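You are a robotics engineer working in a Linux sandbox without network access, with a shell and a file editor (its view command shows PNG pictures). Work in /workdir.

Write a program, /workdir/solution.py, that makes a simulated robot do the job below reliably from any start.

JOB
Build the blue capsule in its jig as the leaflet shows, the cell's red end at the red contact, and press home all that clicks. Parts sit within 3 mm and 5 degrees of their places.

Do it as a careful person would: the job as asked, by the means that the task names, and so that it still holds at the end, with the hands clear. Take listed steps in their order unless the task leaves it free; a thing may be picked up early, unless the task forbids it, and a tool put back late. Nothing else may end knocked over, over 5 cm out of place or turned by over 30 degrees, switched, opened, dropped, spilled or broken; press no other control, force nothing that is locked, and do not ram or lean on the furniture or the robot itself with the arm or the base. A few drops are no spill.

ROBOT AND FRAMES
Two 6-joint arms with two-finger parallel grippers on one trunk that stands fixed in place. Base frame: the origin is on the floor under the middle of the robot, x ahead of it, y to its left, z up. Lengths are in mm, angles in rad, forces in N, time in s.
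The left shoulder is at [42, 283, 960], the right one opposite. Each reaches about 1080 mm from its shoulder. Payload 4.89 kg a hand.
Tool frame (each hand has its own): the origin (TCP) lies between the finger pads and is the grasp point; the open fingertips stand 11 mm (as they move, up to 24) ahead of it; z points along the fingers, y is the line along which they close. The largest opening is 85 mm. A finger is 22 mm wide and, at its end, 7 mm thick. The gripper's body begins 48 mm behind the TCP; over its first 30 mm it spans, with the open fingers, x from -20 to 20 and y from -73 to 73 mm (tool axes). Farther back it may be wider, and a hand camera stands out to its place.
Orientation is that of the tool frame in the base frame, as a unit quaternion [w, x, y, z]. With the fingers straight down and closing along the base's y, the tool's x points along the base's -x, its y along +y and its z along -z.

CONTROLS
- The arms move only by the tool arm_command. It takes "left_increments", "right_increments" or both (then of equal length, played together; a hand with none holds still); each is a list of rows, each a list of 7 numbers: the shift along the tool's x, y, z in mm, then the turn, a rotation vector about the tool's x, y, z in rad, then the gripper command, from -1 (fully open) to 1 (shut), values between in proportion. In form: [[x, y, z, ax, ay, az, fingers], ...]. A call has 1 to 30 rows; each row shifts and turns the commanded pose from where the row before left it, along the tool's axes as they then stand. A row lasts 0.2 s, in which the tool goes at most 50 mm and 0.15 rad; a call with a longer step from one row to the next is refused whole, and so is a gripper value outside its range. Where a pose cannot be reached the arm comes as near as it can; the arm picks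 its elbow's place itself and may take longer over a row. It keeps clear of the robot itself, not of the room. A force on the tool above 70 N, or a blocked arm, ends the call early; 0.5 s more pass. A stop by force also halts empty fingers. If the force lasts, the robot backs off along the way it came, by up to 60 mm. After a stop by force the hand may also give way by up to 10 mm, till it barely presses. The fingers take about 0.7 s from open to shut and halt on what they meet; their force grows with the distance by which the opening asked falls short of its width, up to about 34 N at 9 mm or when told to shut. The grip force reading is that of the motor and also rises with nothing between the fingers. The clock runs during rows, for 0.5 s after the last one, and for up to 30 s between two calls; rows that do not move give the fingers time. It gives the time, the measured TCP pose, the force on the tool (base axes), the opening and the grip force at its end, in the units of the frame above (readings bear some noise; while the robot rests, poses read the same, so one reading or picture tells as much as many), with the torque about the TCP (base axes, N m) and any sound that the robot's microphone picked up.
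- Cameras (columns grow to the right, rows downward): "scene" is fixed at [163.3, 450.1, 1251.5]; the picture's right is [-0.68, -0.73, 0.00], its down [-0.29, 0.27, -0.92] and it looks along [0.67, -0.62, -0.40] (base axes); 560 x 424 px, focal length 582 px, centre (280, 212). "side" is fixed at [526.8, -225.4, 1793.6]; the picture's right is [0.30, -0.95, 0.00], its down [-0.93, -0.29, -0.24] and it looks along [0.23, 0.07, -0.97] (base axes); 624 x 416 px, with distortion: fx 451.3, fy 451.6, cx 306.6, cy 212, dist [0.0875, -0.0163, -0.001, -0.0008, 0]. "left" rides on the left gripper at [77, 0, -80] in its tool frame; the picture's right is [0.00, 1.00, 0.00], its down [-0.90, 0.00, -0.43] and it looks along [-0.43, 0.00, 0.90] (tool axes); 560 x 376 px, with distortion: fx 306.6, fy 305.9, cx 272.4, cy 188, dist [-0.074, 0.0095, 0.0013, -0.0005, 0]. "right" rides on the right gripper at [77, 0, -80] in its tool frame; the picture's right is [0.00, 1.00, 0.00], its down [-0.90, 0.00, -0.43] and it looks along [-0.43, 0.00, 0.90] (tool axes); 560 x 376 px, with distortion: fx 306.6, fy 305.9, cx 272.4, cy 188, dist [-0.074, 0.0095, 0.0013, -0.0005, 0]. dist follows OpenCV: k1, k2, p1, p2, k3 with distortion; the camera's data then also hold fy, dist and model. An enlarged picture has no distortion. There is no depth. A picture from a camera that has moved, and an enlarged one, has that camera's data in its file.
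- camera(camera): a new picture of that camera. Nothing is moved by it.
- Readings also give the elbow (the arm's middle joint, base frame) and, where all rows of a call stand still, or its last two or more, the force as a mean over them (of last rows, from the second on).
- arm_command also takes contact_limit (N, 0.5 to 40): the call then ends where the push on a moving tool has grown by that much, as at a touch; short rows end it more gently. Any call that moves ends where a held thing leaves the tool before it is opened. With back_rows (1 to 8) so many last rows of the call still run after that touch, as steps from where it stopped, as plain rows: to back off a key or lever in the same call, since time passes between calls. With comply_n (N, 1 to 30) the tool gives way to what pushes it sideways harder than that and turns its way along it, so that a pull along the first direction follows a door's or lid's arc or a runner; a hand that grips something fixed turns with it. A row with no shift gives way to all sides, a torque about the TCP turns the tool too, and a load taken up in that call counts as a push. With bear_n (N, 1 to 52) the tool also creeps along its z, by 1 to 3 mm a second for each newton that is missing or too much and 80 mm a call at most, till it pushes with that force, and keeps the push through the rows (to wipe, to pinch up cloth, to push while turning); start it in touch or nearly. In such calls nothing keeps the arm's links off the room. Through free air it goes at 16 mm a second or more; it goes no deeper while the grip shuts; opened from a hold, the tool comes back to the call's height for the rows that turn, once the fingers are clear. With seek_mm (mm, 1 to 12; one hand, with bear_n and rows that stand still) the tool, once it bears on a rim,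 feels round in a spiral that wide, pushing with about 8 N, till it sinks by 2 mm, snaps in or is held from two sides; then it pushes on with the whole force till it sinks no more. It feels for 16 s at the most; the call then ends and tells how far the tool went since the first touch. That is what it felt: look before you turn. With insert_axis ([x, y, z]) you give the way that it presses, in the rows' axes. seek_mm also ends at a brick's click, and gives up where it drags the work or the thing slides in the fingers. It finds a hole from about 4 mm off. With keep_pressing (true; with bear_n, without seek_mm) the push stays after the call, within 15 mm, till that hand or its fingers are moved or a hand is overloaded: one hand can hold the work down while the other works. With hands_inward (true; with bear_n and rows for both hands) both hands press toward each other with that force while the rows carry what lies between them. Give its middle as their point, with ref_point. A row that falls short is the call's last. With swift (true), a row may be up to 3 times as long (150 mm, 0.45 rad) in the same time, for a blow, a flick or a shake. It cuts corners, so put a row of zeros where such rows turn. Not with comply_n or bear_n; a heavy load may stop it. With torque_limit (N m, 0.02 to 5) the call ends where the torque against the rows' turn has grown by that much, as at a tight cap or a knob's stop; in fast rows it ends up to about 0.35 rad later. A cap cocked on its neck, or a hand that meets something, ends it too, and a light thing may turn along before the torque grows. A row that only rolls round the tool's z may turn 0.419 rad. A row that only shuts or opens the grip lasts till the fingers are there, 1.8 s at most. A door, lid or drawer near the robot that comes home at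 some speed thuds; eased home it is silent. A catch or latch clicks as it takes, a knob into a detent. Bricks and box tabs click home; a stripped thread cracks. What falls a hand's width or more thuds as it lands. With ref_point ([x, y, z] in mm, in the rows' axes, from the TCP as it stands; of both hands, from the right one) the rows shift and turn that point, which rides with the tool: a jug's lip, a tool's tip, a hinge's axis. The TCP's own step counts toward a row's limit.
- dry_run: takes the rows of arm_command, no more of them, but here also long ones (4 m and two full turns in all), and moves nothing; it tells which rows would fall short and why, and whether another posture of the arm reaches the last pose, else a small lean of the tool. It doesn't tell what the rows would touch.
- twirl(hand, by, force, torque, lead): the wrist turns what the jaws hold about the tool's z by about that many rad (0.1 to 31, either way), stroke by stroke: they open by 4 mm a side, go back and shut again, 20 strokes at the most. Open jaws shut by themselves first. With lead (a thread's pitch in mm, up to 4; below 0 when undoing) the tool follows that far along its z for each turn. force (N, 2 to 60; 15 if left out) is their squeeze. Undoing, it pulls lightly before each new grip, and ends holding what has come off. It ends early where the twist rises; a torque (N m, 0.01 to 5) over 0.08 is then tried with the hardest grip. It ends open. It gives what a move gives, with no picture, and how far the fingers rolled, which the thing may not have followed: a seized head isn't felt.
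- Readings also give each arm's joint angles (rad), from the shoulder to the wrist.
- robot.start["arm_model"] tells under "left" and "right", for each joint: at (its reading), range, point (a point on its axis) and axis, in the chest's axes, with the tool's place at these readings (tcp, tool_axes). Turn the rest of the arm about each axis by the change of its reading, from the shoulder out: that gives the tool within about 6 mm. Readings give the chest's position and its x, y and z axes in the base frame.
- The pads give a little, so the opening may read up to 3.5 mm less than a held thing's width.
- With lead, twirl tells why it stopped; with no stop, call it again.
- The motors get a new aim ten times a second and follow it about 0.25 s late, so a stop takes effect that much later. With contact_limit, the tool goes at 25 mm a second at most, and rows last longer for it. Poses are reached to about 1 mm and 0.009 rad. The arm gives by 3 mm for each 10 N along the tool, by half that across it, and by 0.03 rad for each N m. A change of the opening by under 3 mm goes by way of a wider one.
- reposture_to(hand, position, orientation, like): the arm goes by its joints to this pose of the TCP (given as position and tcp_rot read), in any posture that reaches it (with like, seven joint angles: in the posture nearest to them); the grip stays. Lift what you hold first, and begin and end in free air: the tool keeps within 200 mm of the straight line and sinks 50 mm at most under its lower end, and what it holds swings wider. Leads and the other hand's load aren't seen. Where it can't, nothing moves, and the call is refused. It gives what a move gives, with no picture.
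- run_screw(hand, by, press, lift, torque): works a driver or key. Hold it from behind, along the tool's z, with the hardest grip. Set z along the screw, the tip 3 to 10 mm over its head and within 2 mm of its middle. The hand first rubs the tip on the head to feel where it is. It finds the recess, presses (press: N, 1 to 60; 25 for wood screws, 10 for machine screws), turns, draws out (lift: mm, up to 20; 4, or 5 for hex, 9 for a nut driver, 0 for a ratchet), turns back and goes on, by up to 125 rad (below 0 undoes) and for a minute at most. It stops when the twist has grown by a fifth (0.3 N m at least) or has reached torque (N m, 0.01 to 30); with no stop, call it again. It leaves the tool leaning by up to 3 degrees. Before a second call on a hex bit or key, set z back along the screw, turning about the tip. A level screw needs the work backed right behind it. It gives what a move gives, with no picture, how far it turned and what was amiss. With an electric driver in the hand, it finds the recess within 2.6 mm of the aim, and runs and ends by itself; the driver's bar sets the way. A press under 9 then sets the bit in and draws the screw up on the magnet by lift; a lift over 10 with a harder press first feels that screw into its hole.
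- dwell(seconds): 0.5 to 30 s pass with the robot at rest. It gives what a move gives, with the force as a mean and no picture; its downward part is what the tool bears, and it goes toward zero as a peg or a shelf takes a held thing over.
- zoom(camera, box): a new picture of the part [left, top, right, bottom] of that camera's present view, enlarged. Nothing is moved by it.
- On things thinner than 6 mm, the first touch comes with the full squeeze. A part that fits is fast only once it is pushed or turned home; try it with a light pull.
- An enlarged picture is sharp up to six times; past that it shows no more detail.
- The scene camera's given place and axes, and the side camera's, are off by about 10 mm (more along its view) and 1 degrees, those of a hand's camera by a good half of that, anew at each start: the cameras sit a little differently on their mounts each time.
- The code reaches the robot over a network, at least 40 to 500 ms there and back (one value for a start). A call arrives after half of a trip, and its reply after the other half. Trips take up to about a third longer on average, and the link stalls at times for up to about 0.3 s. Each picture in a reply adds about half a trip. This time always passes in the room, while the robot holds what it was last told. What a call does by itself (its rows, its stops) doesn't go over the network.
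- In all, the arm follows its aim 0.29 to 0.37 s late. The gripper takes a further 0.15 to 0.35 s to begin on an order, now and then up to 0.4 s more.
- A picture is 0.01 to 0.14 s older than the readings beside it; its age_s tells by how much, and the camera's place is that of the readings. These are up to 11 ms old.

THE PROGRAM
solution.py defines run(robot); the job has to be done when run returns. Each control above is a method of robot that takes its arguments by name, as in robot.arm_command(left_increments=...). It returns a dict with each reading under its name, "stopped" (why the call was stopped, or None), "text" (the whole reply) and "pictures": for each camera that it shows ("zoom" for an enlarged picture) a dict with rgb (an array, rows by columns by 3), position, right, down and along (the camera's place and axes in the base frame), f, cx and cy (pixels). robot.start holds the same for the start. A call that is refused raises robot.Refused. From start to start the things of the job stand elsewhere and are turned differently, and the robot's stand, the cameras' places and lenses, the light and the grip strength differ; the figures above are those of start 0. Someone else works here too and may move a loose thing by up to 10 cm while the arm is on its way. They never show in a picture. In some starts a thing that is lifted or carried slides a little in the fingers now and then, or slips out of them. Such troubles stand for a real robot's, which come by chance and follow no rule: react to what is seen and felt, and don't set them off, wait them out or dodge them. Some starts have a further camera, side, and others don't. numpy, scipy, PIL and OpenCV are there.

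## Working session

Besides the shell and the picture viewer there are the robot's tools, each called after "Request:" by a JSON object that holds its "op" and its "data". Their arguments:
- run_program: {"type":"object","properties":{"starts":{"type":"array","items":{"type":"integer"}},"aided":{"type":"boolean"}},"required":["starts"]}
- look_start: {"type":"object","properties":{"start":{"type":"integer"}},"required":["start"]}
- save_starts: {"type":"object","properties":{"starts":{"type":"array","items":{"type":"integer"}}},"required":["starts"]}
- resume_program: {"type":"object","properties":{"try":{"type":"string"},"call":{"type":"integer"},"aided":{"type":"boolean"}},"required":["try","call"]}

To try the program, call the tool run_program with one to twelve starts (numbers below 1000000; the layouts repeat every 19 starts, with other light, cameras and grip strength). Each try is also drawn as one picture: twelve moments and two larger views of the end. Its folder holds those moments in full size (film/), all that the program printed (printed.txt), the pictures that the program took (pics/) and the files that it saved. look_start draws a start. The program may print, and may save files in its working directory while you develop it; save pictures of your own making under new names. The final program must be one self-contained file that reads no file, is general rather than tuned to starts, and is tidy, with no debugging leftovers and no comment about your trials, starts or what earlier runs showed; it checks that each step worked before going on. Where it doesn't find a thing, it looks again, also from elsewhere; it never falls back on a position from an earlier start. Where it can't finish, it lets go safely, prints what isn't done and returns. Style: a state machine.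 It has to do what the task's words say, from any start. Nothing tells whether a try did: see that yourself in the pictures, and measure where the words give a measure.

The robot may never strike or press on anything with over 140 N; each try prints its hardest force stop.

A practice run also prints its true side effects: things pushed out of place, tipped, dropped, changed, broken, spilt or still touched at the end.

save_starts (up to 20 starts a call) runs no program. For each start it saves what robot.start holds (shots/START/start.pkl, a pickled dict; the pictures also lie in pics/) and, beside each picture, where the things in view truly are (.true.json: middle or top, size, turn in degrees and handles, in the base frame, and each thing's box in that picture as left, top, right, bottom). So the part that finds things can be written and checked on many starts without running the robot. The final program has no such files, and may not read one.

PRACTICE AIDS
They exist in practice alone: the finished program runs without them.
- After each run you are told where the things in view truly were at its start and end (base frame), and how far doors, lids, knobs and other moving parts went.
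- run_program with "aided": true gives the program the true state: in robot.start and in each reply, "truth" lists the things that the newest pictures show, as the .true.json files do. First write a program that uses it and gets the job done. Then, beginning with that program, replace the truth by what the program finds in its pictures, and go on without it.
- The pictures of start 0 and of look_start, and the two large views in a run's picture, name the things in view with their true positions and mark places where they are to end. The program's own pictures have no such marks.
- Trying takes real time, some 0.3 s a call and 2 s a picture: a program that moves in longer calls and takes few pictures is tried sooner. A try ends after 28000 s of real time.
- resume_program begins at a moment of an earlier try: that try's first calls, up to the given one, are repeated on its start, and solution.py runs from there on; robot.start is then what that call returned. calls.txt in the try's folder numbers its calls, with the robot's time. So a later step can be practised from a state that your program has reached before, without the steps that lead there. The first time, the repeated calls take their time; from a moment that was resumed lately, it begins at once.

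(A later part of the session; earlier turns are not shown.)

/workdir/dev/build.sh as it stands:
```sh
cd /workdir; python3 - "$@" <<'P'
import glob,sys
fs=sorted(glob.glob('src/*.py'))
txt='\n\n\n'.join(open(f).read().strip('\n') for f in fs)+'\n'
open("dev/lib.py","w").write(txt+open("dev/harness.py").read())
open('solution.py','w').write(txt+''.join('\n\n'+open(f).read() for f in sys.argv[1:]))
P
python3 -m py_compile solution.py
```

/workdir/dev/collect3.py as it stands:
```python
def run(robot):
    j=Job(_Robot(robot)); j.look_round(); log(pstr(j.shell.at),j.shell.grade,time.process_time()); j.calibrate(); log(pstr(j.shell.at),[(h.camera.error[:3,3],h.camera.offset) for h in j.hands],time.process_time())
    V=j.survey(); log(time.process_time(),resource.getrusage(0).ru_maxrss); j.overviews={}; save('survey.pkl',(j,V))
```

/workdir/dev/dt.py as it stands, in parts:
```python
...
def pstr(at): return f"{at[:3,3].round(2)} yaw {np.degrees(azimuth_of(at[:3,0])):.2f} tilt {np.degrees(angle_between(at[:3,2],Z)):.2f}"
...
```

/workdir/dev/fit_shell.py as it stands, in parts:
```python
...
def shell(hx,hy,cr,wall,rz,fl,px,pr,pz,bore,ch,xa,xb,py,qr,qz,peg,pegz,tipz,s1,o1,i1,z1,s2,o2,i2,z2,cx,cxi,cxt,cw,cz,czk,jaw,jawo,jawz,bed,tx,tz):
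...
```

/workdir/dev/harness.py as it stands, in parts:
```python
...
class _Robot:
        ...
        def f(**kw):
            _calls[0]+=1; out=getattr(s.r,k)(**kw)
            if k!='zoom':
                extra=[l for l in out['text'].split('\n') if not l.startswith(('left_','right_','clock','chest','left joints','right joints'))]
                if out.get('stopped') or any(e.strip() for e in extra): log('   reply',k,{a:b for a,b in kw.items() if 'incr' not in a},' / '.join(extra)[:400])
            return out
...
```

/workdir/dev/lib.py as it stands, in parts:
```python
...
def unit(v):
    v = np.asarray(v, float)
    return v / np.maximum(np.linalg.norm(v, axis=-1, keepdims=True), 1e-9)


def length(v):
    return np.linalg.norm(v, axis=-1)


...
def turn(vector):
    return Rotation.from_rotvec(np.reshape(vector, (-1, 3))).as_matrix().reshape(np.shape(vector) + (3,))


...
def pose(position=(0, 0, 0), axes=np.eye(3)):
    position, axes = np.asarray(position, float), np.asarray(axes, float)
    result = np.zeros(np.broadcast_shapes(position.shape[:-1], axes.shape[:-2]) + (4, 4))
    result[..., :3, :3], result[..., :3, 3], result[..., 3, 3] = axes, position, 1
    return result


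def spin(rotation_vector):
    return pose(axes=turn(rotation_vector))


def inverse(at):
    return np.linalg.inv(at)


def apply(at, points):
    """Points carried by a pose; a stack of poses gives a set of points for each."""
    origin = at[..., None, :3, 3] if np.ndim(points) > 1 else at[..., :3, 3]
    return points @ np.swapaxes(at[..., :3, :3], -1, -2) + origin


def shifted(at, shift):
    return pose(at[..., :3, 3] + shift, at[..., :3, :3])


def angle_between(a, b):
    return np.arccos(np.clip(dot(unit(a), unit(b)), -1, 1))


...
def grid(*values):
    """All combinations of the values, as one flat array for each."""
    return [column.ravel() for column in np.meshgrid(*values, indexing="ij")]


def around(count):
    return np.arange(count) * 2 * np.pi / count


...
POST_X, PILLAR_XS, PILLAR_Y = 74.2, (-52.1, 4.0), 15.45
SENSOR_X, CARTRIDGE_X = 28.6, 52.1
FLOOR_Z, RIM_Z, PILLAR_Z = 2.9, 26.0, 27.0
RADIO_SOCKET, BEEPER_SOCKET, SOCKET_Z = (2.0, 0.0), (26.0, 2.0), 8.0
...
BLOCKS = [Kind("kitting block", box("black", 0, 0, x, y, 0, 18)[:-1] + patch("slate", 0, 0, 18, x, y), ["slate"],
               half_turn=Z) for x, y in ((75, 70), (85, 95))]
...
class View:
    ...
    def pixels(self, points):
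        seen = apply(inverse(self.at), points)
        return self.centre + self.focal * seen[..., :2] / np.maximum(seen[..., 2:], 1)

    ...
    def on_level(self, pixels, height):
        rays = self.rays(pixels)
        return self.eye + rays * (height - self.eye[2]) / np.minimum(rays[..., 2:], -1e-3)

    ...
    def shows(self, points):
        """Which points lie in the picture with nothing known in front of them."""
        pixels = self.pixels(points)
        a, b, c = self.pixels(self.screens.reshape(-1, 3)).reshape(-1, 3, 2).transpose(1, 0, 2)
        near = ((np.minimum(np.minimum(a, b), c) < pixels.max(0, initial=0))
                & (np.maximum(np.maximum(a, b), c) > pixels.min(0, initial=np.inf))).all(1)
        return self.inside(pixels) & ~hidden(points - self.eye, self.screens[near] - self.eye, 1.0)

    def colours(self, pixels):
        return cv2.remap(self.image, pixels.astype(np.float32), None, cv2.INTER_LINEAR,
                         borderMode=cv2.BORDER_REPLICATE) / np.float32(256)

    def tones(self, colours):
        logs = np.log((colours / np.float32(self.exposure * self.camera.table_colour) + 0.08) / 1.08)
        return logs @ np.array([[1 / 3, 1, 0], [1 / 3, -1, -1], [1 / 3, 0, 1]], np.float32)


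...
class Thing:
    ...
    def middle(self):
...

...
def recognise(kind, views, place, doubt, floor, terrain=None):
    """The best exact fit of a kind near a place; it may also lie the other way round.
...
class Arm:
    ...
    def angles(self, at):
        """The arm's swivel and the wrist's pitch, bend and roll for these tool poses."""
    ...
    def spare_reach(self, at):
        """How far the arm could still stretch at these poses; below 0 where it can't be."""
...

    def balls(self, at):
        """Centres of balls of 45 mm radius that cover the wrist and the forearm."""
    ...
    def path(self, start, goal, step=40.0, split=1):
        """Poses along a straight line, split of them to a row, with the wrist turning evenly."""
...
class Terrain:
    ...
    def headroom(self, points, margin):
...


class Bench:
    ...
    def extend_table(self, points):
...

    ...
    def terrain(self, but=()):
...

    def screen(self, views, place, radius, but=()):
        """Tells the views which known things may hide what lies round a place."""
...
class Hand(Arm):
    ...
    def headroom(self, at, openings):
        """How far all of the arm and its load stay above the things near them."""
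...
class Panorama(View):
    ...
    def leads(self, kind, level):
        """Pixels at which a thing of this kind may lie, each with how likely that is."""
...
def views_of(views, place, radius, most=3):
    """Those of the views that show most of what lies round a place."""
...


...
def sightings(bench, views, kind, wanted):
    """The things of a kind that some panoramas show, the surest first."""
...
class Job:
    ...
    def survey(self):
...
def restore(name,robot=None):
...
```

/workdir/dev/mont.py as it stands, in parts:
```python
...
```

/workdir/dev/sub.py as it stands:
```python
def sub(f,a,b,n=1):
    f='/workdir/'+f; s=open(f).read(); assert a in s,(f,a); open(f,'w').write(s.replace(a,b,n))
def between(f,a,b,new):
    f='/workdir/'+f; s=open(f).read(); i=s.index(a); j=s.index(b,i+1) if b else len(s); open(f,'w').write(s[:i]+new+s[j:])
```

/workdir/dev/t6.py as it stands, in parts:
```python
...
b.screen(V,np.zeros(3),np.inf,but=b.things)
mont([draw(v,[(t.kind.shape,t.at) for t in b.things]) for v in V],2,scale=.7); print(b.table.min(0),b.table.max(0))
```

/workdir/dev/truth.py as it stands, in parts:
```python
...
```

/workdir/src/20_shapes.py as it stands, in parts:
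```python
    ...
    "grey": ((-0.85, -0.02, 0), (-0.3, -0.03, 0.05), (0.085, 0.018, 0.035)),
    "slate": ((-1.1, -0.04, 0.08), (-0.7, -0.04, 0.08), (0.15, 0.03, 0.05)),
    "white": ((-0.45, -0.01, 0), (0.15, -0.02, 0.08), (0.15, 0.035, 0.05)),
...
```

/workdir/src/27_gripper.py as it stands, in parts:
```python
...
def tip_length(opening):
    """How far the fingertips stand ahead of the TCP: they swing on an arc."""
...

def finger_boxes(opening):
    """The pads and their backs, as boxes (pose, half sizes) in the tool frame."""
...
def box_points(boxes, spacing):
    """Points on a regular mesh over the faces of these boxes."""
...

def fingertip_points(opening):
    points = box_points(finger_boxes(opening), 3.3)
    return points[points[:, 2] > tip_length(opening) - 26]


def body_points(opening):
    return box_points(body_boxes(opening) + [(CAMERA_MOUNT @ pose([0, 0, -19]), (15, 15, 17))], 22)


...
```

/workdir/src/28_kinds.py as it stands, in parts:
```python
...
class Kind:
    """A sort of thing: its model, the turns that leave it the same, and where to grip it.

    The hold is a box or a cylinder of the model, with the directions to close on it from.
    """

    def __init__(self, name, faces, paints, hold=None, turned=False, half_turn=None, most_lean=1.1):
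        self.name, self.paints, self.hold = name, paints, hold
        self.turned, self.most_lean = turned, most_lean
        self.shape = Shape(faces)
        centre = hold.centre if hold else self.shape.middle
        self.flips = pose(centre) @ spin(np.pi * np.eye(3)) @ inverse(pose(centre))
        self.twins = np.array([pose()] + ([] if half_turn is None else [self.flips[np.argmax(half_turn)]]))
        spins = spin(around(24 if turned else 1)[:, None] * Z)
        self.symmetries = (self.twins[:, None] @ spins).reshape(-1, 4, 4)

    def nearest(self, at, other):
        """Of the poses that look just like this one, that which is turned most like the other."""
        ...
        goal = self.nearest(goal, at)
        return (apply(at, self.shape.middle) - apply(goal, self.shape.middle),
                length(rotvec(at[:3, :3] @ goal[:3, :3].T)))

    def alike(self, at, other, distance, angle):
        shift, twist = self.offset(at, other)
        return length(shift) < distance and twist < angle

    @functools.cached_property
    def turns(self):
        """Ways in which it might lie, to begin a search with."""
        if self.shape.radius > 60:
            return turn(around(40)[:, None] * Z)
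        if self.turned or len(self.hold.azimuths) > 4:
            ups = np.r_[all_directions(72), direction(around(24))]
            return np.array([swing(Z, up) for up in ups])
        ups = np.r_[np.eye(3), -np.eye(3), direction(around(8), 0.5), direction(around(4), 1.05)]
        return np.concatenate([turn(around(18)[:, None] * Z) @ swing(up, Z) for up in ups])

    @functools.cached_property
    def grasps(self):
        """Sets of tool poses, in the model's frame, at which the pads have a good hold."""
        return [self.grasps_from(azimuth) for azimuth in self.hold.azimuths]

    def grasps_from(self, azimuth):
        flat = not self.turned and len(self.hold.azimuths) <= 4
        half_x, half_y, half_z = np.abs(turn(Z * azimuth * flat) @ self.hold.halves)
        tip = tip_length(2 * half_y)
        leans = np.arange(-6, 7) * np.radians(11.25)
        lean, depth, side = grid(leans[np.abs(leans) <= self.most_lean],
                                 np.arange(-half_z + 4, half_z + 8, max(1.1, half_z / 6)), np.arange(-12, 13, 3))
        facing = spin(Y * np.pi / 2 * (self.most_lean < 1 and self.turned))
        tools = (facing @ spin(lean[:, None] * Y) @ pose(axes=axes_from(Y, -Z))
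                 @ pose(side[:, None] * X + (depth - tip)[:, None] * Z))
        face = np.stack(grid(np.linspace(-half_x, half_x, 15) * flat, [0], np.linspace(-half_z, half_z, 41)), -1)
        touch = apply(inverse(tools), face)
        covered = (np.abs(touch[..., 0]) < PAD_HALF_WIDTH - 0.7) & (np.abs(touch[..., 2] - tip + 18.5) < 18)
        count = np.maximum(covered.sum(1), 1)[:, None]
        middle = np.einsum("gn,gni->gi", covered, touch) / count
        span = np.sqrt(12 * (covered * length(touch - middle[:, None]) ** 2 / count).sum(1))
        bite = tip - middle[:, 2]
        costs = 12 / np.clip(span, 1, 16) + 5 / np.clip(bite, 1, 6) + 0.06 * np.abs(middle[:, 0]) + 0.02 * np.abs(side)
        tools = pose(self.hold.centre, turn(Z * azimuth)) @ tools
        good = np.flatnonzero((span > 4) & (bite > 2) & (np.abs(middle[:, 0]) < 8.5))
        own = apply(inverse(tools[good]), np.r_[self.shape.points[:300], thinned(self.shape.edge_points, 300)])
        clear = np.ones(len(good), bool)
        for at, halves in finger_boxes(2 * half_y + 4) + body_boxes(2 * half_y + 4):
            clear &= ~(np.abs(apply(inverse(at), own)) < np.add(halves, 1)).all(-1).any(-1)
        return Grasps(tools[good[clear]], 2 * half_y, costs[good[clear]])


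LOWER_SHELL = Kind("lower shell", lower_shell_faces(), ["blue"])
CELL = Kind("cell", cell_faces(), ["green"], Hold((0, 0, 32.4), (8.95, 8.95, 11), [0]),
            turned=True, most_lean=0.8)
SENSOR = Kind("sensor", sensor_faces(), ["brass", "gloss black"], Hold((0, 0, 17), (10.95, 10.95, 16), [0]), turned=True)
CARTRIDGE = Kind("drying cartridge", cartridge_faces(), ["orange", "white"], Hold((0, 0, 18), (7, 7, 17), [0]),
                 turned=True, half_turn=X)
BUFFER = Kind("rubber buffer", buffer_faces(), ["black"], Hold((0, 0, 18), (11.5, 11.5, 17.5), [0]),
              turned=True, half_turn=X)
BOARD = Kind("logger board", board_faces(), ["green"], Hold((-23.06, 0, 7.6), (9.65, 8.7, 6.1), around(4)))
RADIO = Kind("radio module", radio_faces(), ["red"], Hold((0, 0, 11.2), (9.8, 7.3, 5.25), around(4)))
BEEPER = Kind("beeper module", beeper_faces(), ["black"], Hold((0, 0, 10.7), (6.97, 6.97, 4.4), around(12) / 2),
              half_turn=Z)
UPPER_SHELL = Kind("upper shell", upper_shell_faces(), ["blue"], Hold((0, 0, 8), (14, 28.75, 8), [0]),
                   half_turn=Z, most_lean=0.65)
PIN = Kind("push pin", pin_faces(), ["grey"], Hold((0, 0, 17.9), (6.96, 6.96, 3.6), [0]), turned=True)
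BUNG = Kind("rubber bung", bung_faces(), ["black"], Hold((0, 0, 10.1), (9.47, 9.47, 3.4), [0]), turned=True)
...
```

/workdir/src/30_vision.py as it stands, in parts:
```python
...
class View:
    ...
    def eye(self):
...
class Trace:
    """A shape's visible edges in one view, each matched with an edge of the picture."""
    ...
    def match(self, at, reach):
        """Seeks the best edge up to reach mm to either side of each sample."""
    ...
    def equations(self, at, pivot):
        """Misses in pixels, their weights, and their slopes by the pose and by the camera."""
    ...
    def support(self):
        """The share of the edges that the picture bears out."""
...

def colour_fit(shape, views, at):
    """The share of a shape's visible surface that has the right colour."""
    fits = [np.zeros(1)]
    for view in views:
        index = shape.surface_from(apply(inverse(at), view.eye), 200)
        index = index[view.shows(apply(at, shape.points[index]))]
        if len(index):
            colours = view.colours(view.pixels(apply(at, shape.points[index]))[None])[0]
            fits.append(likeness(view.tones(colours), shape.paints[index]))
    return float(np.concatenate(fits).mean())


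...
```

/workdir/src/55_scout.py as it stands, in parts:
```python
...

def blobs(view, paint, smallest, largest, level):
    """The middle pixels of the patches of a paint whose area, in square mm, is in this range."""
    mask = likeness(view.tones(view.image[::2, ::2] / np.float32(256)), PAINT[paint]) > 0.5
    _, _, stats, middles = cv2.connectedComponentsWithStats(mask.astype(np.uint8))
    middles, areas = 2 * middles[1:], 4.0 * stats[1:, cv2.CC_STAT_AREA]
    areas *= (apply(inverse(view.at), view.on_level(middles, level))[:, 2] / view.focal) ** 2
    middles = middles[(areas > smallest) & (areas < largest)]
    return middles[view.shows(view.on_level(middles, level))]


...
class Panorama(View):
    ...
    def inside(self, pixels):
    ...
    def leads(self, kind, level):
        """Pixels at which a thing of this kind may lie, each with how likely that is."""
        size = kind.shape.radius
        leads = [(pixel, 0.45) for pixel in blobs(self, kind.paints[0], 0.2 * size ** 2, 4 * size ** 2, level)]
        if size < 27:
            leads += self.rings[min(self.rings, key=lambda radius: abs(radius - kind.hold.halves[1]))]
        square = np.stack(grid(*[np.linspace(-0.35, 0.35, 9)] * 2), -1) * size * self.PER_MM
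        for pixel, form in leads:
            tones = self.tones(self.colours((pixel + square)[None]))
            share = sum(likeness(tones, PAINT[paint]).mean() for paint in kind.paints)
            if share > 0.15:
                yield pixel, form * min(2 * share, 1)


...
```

```bash
cd /workdir && export OMP_NUM_THREADS=1 && python3 dev/t6.py runs/012_start1 >/dev/null; cat > dev/t9.py <<'E'
from dt import *
j,V=restore('runs/012_start1/survey.pkl'); b=j.bench; b.unseen=0; b.things=b.things[:2]; b.table=np.zeros((0,2))
for v in V: b.extend_table(v.table)
b.screen(V,np.zeros(3),np.inf)
for v in V:
    print([ (v.on_level(p,758).round(),round(o,2)) for p,o in v.leads(BLOCKS[0],740)])
    p=np.array([[691,-332,758.],[700,-380,758],[740,-330,758]])
    if v.shows(p).all(): print(v.tones(v.colours(v.pixels(p)[None])))
pl=np.array([691,-332,749.]); t=recognise(BLOCKS[0],views_of(V,pl,100),pl,28,740,b.terrain()); print(t.grade,pstr(t.at))
E
python3 dev/t9.py
```

```text
[(array([592., 422., 758.]), 0.45), (array([576., 185., 758.]), 0.45), (array([789., 173., 758.]), 0.45)]
[(array([788., 165., 758.]), 0.45), (array([576., -19., 758.]), 0.45)]
[(array([ 634., -229.,  758.]), np.float32(0.22))]
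[(array([1089., -505.,  758.]), 0.45)]
[[[-0.57  -0.063  0.121]
  [-0.58  -0.055  0.139]
  [-0.584 -0.061  0.124]]]
[(array([ 922., -457.,  758.]), np.float32(0.18)), (array([1108., -514.,  758.]), np.float32(0.32))]
[[[-0.516 -0.058  0.131]
  [-0.529 -0.064  0.13 ]
  [-0.491 -0.048  0.133]]]
0.8254597277238603 [ 692.41 -332.72  741.34] yaw -82.49 tilt 1.38
```

View /workdir/dev/m.png

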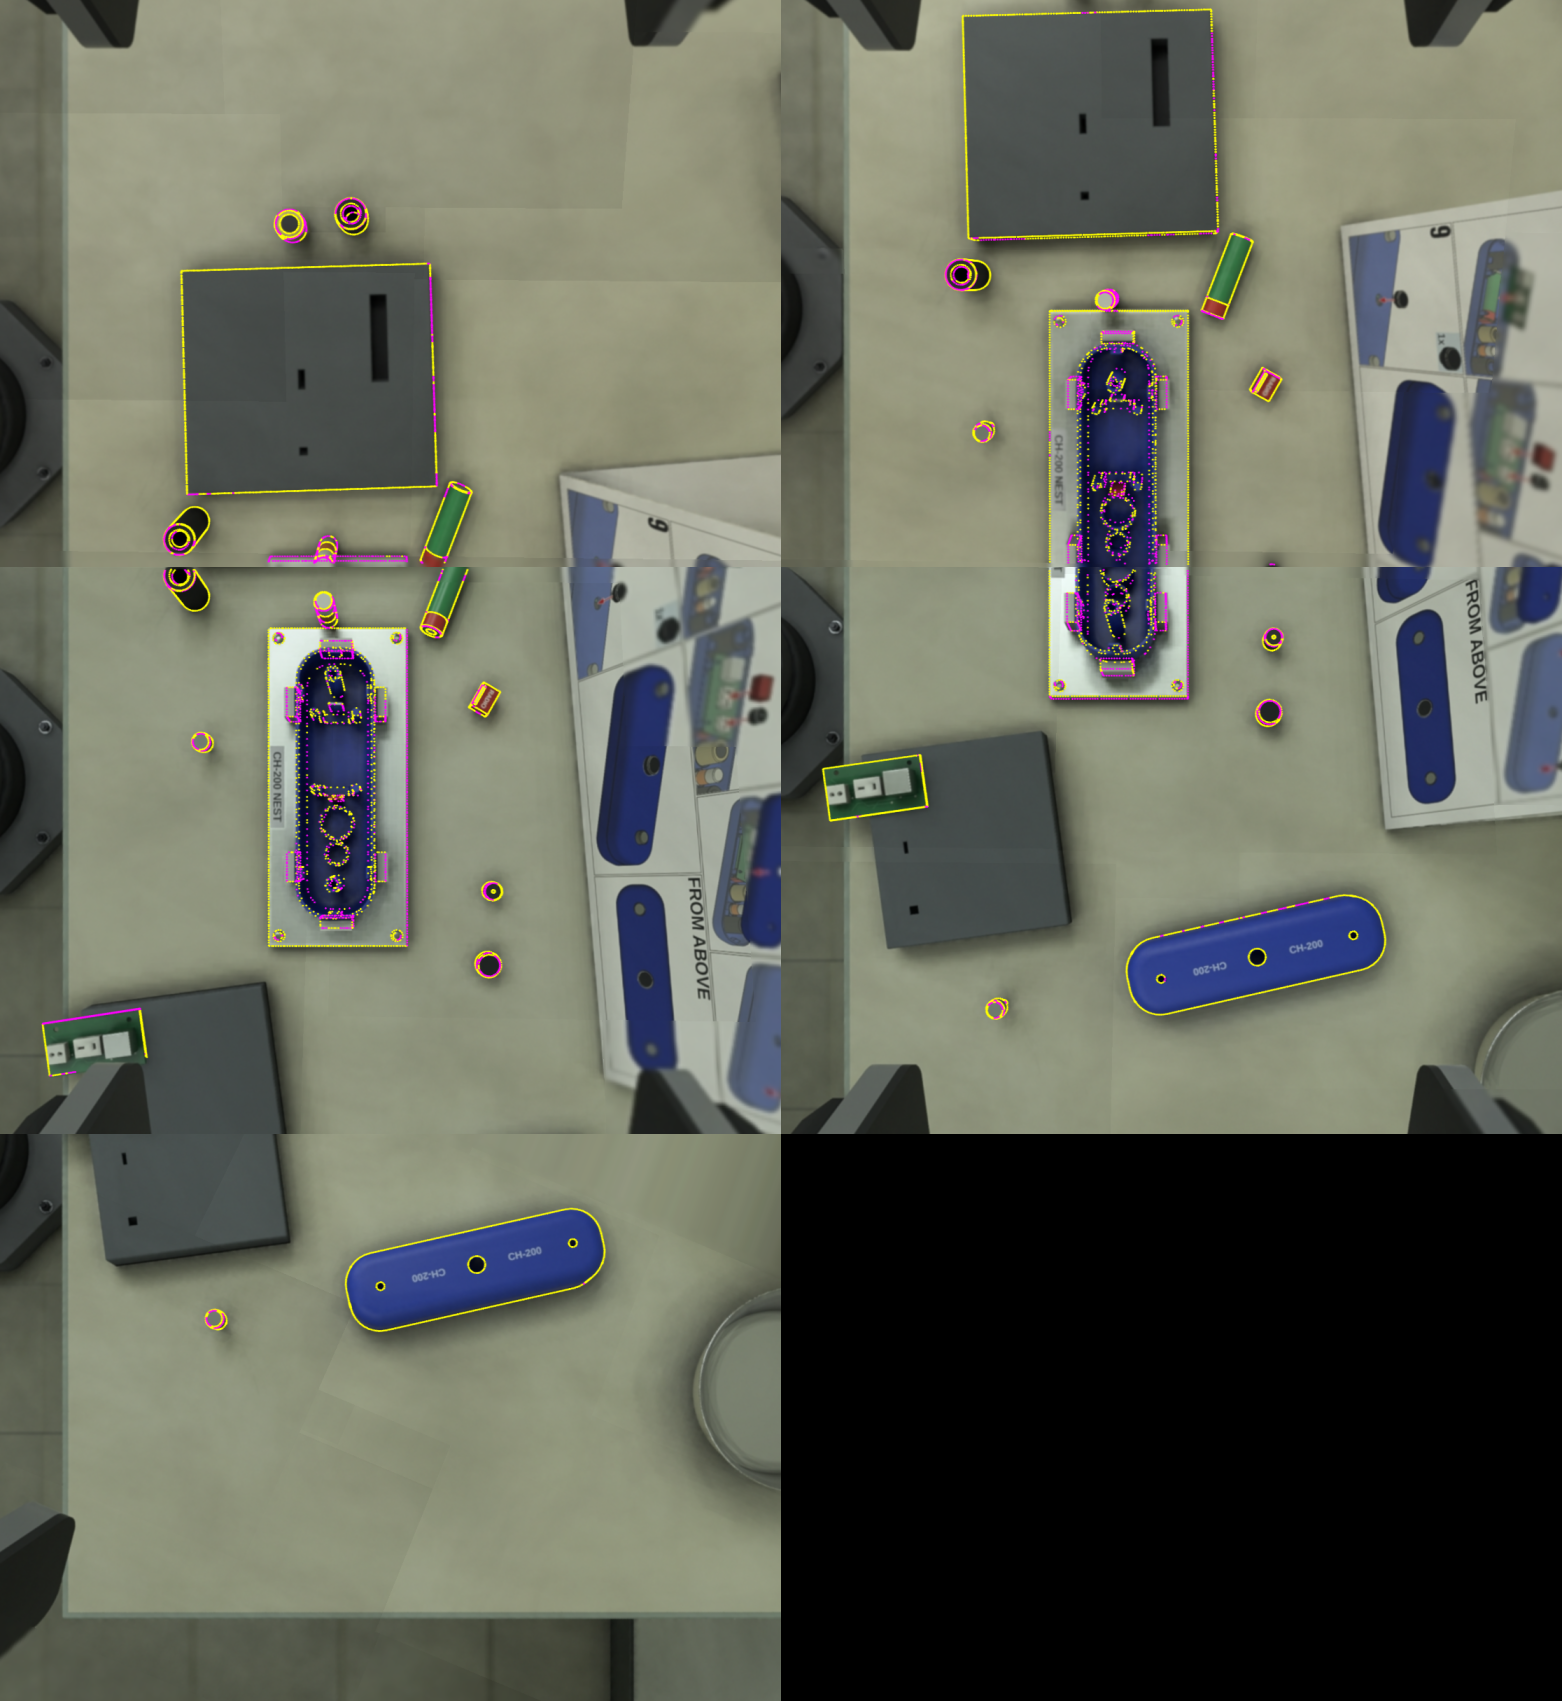

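```bash
cd /workdir && export OMP_NUM_THREADS=1 && python3 - <<'E'
import sys; sys.path.insert(0,'dev')
from sub import *
sub('src/20_shapes.py','(-0.7, -0.04, 0.08), (0.15, 0.03, 0.05))','(-0.58, -0.05, 0.1), (0.12, 0.03, 0.05))')
sub('src/55_scout.py','''def blobs(view, paint, smallest, largest, level):''','''def blobs(view, paint, smallest, largest, level, narrowest=1):''')
sub('src/55_scout.py','''    _, _, stats, middles = cv2.connectedComponentsWithStats(mask.astype(np.uint8))
''','''    mask[mask] = view.inside(2 * np.argwhere(mask)[:, ::-1])
    mask = cv2.morphologyEx(mask.astype(np.uint8), cv2.MORPH_OPEN, np.ones((narrowest, narrowest)))
    _, _, stats, middles = cv2.connectedComponentsWithStats(mask)
''')
sub('src/55_scout.py','''        leads = [(pixel, 0.45) for pixel in blobs(self, kind.paints[0], 0.2 * size ** 2, 4 * size ** 2, level)]
''','''        leads = [(pixel, 0.45) for pixel in blobs(self, kind.paints[0], 0.2 * size ** 2, 4 * size ** 2, level,
                                                  41 if kind in BLOCKS else 1)]
''')
sub('dev/t6.py','2,scale=.7','3,scale=.35')
E
bash dev/build.sh dev/harness.py dev/collect3.py && python3 dev/t6.py runs/012_*; cat runs/012_start1/log.txt; head -30 runs/012_start1/calls.txt; cat runs/012_start1/printed.txt
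```

```text
runs/012_start1 t 8.4 [808.56 -95.85 747.8 ] yaw -89.96 tilt 0.00
block 0.83/0.5; block 0.83/2.0; shell 0.95/1.2; board 0.72/1.1; cell 0.76/1.6; sensor 0.49/3.5; buffer 0.81/2.6; buffer 0.80/1.0; cartridge 0.42/0.7; radio 0.67/0.6; bung 0.79/1.2; beeper 0.79/1.0; pin 0.87/1.8; pin 0.82/1.2
runs/012_start13 t 8.3 [ 857.62 -146.07  748.06] yaw -90.12 tilt 0.00
block 0.90/0.4; block 0.87/1.3; shell 0.98/0.8; board 0.78/1.1; cell 0.81/0.8; sensor 0.74/1.6; buffer 0.79/1.8; buffer 0.70/5.3 TILT167; cartridge 0.59/0.9; radio 0.71/1.0; bung 0.83/0.6; beeper 0.71/1.0; pin 0.85/2.5; FALSE push pin 0.56 [ 811. -263.  757.]
   MISSED [('push pin', [800.0, -263.0, 750.0])]
runs/012_start16 t 7.3 [ 907.98 -244.4   748.02] yaw -90.08 tilt 0.00
block 0.98/0.9; block 0.71/1.2; shell 0.99/1.4; board 0.77/0.7; cell 0.77/0.7; sensor 0.73/1.5; buffer 0.83/0.4; buffer 0.80/0.9; cartridge 0.46/1.3; radio 0.54/4.9 TILT84; bung 0.82/1.6; FALSE beeper module 0.76 [ 735. -578.  767.]; pin 0.80/1.3; pin 0.77/1.3
   MISSED [('beeper module', [733.0, -579.0, 760.0])]
runs/012_start4 t 7.9 [ 806.86 -145.16  747.81] yaw -90.02 tilt 0.00
block 0.92/0.9; block 0.98/1.4; shell 0.99/1.4; board 0.67/1.4; cell 0.80/1.7; sensor 0.55/1.6; buffer 0.83/1.5; buffer 0.81/1.4; cartridge 0.51/1.5; radio 0.58/1.5; bung 0.83/1.7; beeper 0.73/1.4; pin 0.78/1.6; pin 0.53/1.8
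[ 588.888 -737.223] [1157.763  447.222]
[11] [810.9 -98.2 744.8] yaw -89.4 tilt 0.9 0.51 3.05
[48] [808.6 -95.9 747.8] yaw -90.0 tilt 0.0 [(array([-0.9 ,  1.48,  3.74]), array([ 0.01, -0.01,  0.  ])), (array([-2.81, -0.8 ,  1.6 ]), array([ 1.11, -0.59,  0.24]))] 8.34
[92] 12.00 296400
1 3.0 s arm_command
2 5.4 s arm_command
3 8.8 s arm_command
4 9.1 s zoom
5 11.7 s arm_command
6 12.1 s zoom
7 15.8 s arm_command
8 19.1 s arm_command
9 19.4 s zoom
10 21.8 s arm_command
11 22.2 s zoom
12 28.1 s arm_command
13 28.4 s zoom
14 32.4 s arm_command
15 32.7 s zoom
16 35.9 s arm_command
17 36.2 s zoom
18 40.3 s arm_command
19 40.6 s zoom
20 46.0 s arm_command
21 46.3 s zoom
22 50.6 s arm_command
23 50.9 s zoom
24 54.3 s arm_command
25 54.6 s zoom
26 57.5 s arm_command
27 57.8 s zoom
28 62.4 s arm_command
29 62.8 s zoom
30 69.5 s arm_command
```

```bash
cd /workdir && export OMP_NUM_THREADS=1 && python3 - <<'E'
import sys; sys.path.insert(0,'dev')
from sub import *
between('src/28_kinds.py','''    @functools.cached_property
    def grasps(self):''','''        tools = (facing''','''    @functools.cached_property
    def grasps(self):
        """Sets of tool poses, in the model's frame, at which the pads have a good hold from above."""
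        return [self.grasps_from(azimuth, inverse(self.rest)) for azimuth in self.hold.azimuths]

    @functools.cached_property
    def odd_grasps(self):
        """The same from the side and from below."""
        return [self.grasps_from(azimuth, spin(Y * np.pi / 2 * quarters) @ inverse(self.rest))
                for azimuth in self.hold.azimuths for quarters in (1, 2)]

    def grasps_from(self, azimuth, facing):
        flat = not self.turned and len(self.hold.azimuths) <= 4
        half_x, half_y, half_z = np.abs(turn(Z * azimuth * flat) @ self.hold.halves)
        tip = tip_length(2 * half_y)
        leans = np.arange(-6, 7) * np.radians(11.25)
        lean, depth, side = grid(leans[np.abs(leans) <= self.most_lean],
                                 np.arange(-half_z + 4, half_z + 8, max(1.1, half_z / 6)), np.arange(-12, 13, 3))
''')
sub('src/28_kinds.py','half_turn=None, most_lean=1.1):','half_turn=None, most_lean=1.1, rest=pose()):')
sub('src/28_kinds.py','self.turned, self.most_lean = turned, most_lean','self.turned, self.most_lean, self.rest = turned, most_lean, rest')
sub('src/28_kinds.py','turned=True, most_lean=0.8)','turned=True, most_lean=0.8, rest=spin(Y * np.pi / 2))')
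sub('src/28_kinds.py','''with the directions to close on it from.
''','''with the directions to close on it from.
    Its rest is the way up in which it is built in.
''')
# anchoring
sub('src/30_vision.py','''def colour_fit(''','''def anchor(view, shape, at):
    """Shifts a view so that a thing whose pose is known lies where it should. Gives its support."""
    trace = Trace(shape, view, at, 1500)
    if len(trace.index) < 25:
        return 0.0
    for reach in (1.5, 1.0, 0.6, 0.4):
        trace.match(at, reach)
        for _ in range(3):
            miss, weight, _, _ = trace.equations(at, at[:3, 3])
            weighted = trace.across.T * weight
            trace.slip = -np.linalg.solve(weighted @ trace.across + 0.3 * np.eye(2), weighted @ miss)
    trace.match(at, 0.5)
    if trace.support() > 0.4:
        view.centre = view.centre + trace.slip
    return trace.support()


def colour_fit(''')
E
cat > src/60_grasping.py <<'E'
# --------------------------------------------------------------------- choosing a grasp

Plan = collections.namedtuple("Plan", "cost hand width pick goal")
NO_PLAN = Plan(np.inf, None, 0.0, None, None)
PICK_PLAY, RELEASE_PLAY = 8.0, 5.0  # how much wider than the part the fingers open
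CRAMPED = {8: 0.15, 4: 0.5, 2: 1.5, 1: np.inf}  # what it costs to pass within so many mm of something


def way_out(tool):
    """The steepest direction in which the open fingers leave a part."""
    closing = tool[:3, 1]
    return unit(Z - closing * closing[2])


def stance_costs(hand, tools, openings, terrain, exact=True):
    """How awkward these tool poses are; infinite where the hand can't be. Roughly, they cost less."""
    tilt, slope = angle_between(tools[:, :3, 2], -Z), np.abs(tools[:, 2, 1])
    costs = np.where((tilt < 1.15) & (slope < 0.7), 1.5 * tilt ** 2 + 3 * slope ** 2, np.inf)
    live = np.flatnonzero(np.isfinite(costs))
    if len(live):
        spare, roll = hand.spare_reach(shifted(tools[live], 30 * Z)), np.abs(hand.angles(tools[live])[3])
        costs[live] += (np.where(spare > 8, 0.6 * np.maximum(1 - spare / 60, 0), np.inf)
                        + 0.03 * roll + 2 * np.maximum(roll - 2.5, 0))
    tips = np.concatenate([fingertip_points(opening, 3.3 if exact else 30) for opening in openings])
    live = np.flatnonzero(np.isfinite(costs))
    for batch in np.array_split(live, len(live) * len(tips) // 300000 + 1):
        points = apply(tools[batch], tips)
        for margin, cost in CRAMPED.items():
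            tight = terrain.headroom(points, margin) < 1.2
            batch, points = batch[tight], points[tight]
            costs[batch] += cost
    live = np.flatnonzero(np.isfinite(costs))
    if len(live):
        body = body_points(max(openings))[np.s_[:] if exact else np.s_[::12]]
        costs[live[(terrain.headroom(apply(tools[live], body), 12) < 4)
                   | (terrain.headroom(hand.balls(tools[live]), 45) < 45)]] = np.inf
    return costs


def cheapest_grasp(hand, grasps, ends, terrain, to_beat):
    """The grasp that suits both ends of a carry. Each end is a choice of poses for the part.

    All pairings are costed roughly; only those that could be the best are looked at closely.
    """
    tools = [end[None] @ grasps.tools[:, None] for end in ends]
    openings = [(grasps.width, grasps.width + play) for play in (PICK_PLAY, RELEASE_PLAY)]
    costs = [stance_costs(hand, at.reshape(-1, 4, 4), opening, terrain, exact=False).reshape(at.shape[:2])
             for at, opening in zip(tools, openings)]
    rough = [np.ones(table.shape, bool) for table in costs]
    while True:
        totals = grasps.costs + costs[0].min(1) + 1.5 * costs[1].min(1)
        leading = np.argsort(totals)[:min(40, np.sum(totals < to_beat))]
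        if not len(leading):
            return NO_PLAN
        choices = [table[leading].argmin(1) for table in costs]
        first, pick, place = leading[0], choices[0][0], choices[1][0]
        if not rough[0][first, pick] and not rough[1][first, place]:
            return Plan(totals[first], hand, grasps.width, tools[0][first, pick], ends[1][place])
        for end, choice in enumerate(choices):
            new = rough[end][leading, choice]
            cells = leading[new], choice[new]
            costs[end][cells] = stance_costs(hand, tools[end][cells], openings[end], terrain)
            rough[end][cells] = False


def plan_carry(hands, thing, goals, grasp_sets):
    """The easiest way for one of the hands to take a thing to one of these poses."""
    best = NO_PLAN
    terrain = hands[0].bench.terrain(but=[thing])
    for hand, grasps in itertools.product(hands, grasp_sets):
        if len(grasps.tools):
            plan = cheapest_grasp(hand, grasps, (thing.at @ thing.kind.symmetries, goals), terrain, best.cost)
            best = plan if plan.hand else best
    return best


def free_spots(bench, hands, thing):
    """Roomy places on the bare table that both hands reach, the best first."""
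    terrain = bench.terrain(but=[thing])
    bare = np.zeros(terrain.SIZE, np.uint8)
    cv2.fillConvexPoly(bare, (bench.table - terrain.CORNER)[:, ::-1].astype(np.int32), 1)
    bare[terrain.maps[0] > bench.level + 3] = 0
    places = np.stack(grid(np.arange(600, 950, 10), np.arange(-350, 350, 10), [bench.level]), -1)
    room = cv2.distanceTransform(bare, cv2.DIST_L2, 5).take(terrain.cells(places)) - thing.kind.shape.radius
    far = np.max([length((places - hand.base)[:, :2]) for hand in hands], 0)
    costs = np.where(room > 8, 0.03 * np.maximum(55 - room, 0) + 0.01 * np.maximum(far - 840, 0) + far / 2000, np.inf)
    while np.isfinite(costs.min()):
        place = places[costs.argmin()]
        yield place
        costs[length(places - place) < 80] = np.inf


def resting_poses(kind, place, ways_up):
    """Poses in which a thing rests on a place in one of these ways, turned to any side."""
    poses = (spin(around(16)[:, None] * Z)[:, None] @ ways_up).reshape(-1, 4, 4)
    feet = np.c_[apply(poses, kind.shape.middle)[:, :2], apply(poses, kind.shape.corners)[..., 2].min(1)]
    return shifted(poses, place - feet)
E
python3 - <<'E'
import sys; sys.path.insert(0,'/workdir/dev')
from sub import *
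sub('src/27_gripper.py','''def fingertip_points(opening):
    points = box_points(finger_boxes(opening), 3.3)''','''@functools.lru_cache(64)
def fingertip_points(opening, spacing):
    points = box_points(finger_boxes(opening), spacing)''')
sub('src/27_gripper.py','''def body_points(opening):''','''@functools.lru_cache(64)
def body_points(opening):''')
E
cat > src/68_steps.py <<'E'
# --------------------------------------------------------------------- the leaflet's steps

# A part's seat is given in its base's frame; it first meets its guides depth mm above it.
# A part that clicks is pressed home at each of its press points, given in its own frame.
Step = collections.namedtuple("Step", "kind base seat depth press_points", defaults=[()])
STEPS = [
    Step(CELL, LOWER_SHELL, shifted(CELL.rest, [-56.45, 0, 15]), 18.0, [(0, 0, 32.4)]),
    Step(SENSOR, LOWER_SHELL, pose([SENSOR_X, 0, FLOOR_Z]), 10.9),
    Step(CARTRIDGE, LOWER_SHELL, pose([CARTRIDGE_X, 0, FLOOR_Z]), 10.9),
    *(Step(BUFFER, LOWER_SHELL, pose([x, 0, FLOOR_Z]), 44.1) for x in (-POST_X, POST_X)),
    Step(BOARD, LOWER_SHELL, pose([-23, 0, PILLAR_Z]), 5.5),
    Step(BEEPER, BOARD, pose([*BEEPER_SOCKET, SOCKET_Z - 5.8]), 5.8, [(0, 0, 0)]),
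    Step(RADIO, BOARD, pose([*RADIO_SOCKET, SOCKET_Z - 5.9]), 5.9, [(0, 0, 0)]),
    Step(UPPER_SHELL, LOWER_SHELL, pose([0, 0, RIM_Z]), 5.4, [(-55, 0, 0), (55, 0, 0)]),
    *(Step(PIN, UPPER_SHELL, pose([x, 0, 26 - 13.7]), 13.7, [(0, 0, 0)]) for x in (-POST_X, POST_X)),
    Step(BUNG, UPPER_SHELL, pose([0, 0, 26 - 5.57]), 5.57, [(0, 0, 0)]),
]
E
bash dev/build.sh dev/harness.py dev/collect3.py; cat > dev/t10.py <<'E'
from dt import *
for d in sys.argv[1:]:
    j,V=restore(d+'/survey.pkl'); b=j.bench; b.unseen=0; b.things=b.things[:2]
    b.table=np.zeros((0,2))
    for v in V: b.extend_table(v.table)
    for k in BLOCKS[::-1]+[UPPER_SHELL,BOARD,CELL,SENSOR,BUFFER,CARTRIDGE,RADIO,BUNG,BEEPER,PIN]:
        n=1+(k in (PIN,BUFFER)); f=sightings(b,V,k,n); b.things+=f[:n]
    built={LOWER_SHELL:j.shell}; done=[]; print(d,pstr(j.shell.at))
    for s in STEPS:
        th=[t for t in b.things if t.kind is s.kind and t not in done][0]; goal=built[s.base].at@s.seat; t=time.time()
        p=plan_carry(j.hands,th,goal@s.kind.symmetries,s.kind.grasps)
        def show(p):
            if not p.hand: return 'none'
            g=inverse(th.kind.nearest(th.at,th.at))@p.pick
            return f'{p.cost:.2f} {p.hand.name} w{p.width:.0f} tilt {np.degrees(angle_between(p.pick[:3,2],-Z)):.0f} tip {apply(g,Z*tip_length(p.width)).round(1)}'
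        out=show(p)
        if not p.hand:
            sp=next(free_spots(b,j.hands,th)); out+=f' ferry {sp.round()} '+show(plan_carry(j.hands,th,resting_poses(s.kind,sp,s.kind.rest),s.kind.grasps))
        print('  ',s.kind.name,th.middle.round(),out,'t %.1f'%(time.time()-t))
        th.at=goal; built[s.kind]=th; done.append(th)
E
python3 dev/t10.py runs/012_start1 runs/012_start13 runs/012_start16
```

```text
runs/012_start1 [808.56 -95.85 747.8 ] yaw -89.96 tilt 0.00
   cell [893.  55. 748.] 6.10 left w18 tilt 9 tip [-2.8 -2.8 32.4] t 0.5
   sensor [773. 288. 754.] 2.90 left w22 tilt 18 tip [ 3.5  2.  23. ] t 0.7
   drying cartridge [800.  38. 758.] 2.73 right w14 tilt 1 tip [ 0. -0. 14.] t 0.7
   rubber buffer [820. 295. 760.] 3.10 left w23 tilt 11 tip [ 1.7  1.  23.2] t 0.7
   rubber buffer [695.  56. 758.] 3.11 right w23 tilt 12 tip [ 1.   1.7 23.2] t 0.4
   logger board [ 624. -293.  765.] 2.42 right w17 tilt 1 tip [-20.1   0.    7.5] t 2.0
   beeper module [ 928. -177.  748.] 3.97 right w14 tilt 10 tip [2.9 1.6 9.5] t 2.9
   radio module [922. -28. 748.] 3.21 right w15 tilt 14 tip [-0.2  0.  10.3] t 1.8
   upper shell [ 915. -421.  752.] 1.66 right w58 tilt 1 tip [-0. -0.  4.] t 0.4
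   push pin [ 717. -461.  752.] 3.56 right w14 tilt 2 tip [-0.   0.  15.3] t 0.4
   push pin [706. -63. 752.] 3.56 right w14 tilt 3 tip [-0.   0.  15.3] t 0.2
   rubber bung [ 925. -234.  748.] 3.88 right w19 tilt 1 tip [-0.  -0.   7.3] t 0.4
runs/012_start13 [ 857.62 -146.07  748.06] yaw -90.12 tilt 0.00
   cell [938. -89. 754.] 5.75 right w18 tilt 8 tip [ 5.5 -1.5 33.5] t 0.1
   sensor [735.  57. 752.] 6.64 right w22 tilt 46 tip [-1.4  0.8 28.1] t 0.2
   drying cartridge [721. 164. 776.] 2.92 right w14 tilt 10 tip [ 2.2  2.2 17.4] t 0.3
   rubber buffer [802. 114. 778.] 3.57 right w23 tilt 11 tip [ 1.4  0.  26.1] t 0.3
   rubber buffer [854. 114. 779.] 3.91 right w23 tilt 15 tip [ 0.5 -0.8 12.5] t 0.3
   logger board [ 752. -414.  764.] 2.51 right w17 tilt 11 tip [-20.1   0.    6.9] t 0.1
   beeper module [ 793. -149.  749.] 3.80 right w14 tilt 1 tip [ 0.  -0.   8.9] t 0.3
   radio module [984. -30. 748.] none ferry [610.   0. 740.] 2.87 right w20 tilt 24 tip [ 0.  -1.6  7.3] t 0.8
   upper shell [ 920. -399.  752.] 1.70 right w58 tilt 1 tip [-0.  0.  4.] t 0.1
   push pin [ 687. -213.  753.] 3.85 right w14 tilt 2 tip [-0.   0.  15.3] t 0.3
   push pin [ 811. -263.  757.] 3.78 right w14 tilt 21 tip [-0.   0.  15.3] t 0.2
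   rubber bung [ 755. -492.  747.] 3.59 right w19 tilt 3 tip [-0.  -0.   7.3] t 0.2
runs/012_start16 [ 907.98 -244.4   748.02] yaw -90.08 tilt 0.00
   cell [ 794. -142.  749.] 2.93 right w18 tilt 3 tip [ 0.   5.8 32.4] t 0.1
   sensor [875. 166. 758.] 3.41 right w22 tilt 22 tip [ 1.2  0.  21.8] t 0.3
   drying cartridge [819. 122. 757.] 3.74 right w14 tilt 11 tip [ 4.8 -1.3 12.4] t 0.3
   rubber buffer [1039. -260.  758.] 4.29 right w23 tilt 22 tip [ 5.6 -3.2 10.2] t 0.3
   rubber buffer [ 735. -121.  758.] 3.10 right w23 tilt 11 tip [-1.4  1.4 23.2] t 0.3
   logger board [ 866. -433.  763.] 2.66 right w17 tilt 4 tip [-23.5   0.    6.5] t 0.1
   beeper module [ 735. -578.  767.] 3.52 right w14 tilt 3 tip [0.  0.  7.8] t 0.3
   radio module [904. -90. 749.] none ferry [700.   0. 740.] 7.84 right w20 tilt 28 tip [-0.  -2.3 16.9] t 0.7
   upper shell [ 986. -635.  752.] 2.79 right w58 tilt 23 tip [-2.8  0.   6.9] t 0.1
   push pin [ 764. -244.  751.] 4.07 right w14 tilt 5 tip [-0.   0.  15.3] t 0.2
   push pin [ 764. -380.  751.] 3.65 right w14 tilt 6 tip [ 0.   0.  15.3] t 0.2
   rubber bung [ 937. -492.  748.] 4.04 right w19 tilt 2 tip [-0.   0.   7.3] t 0.2
```

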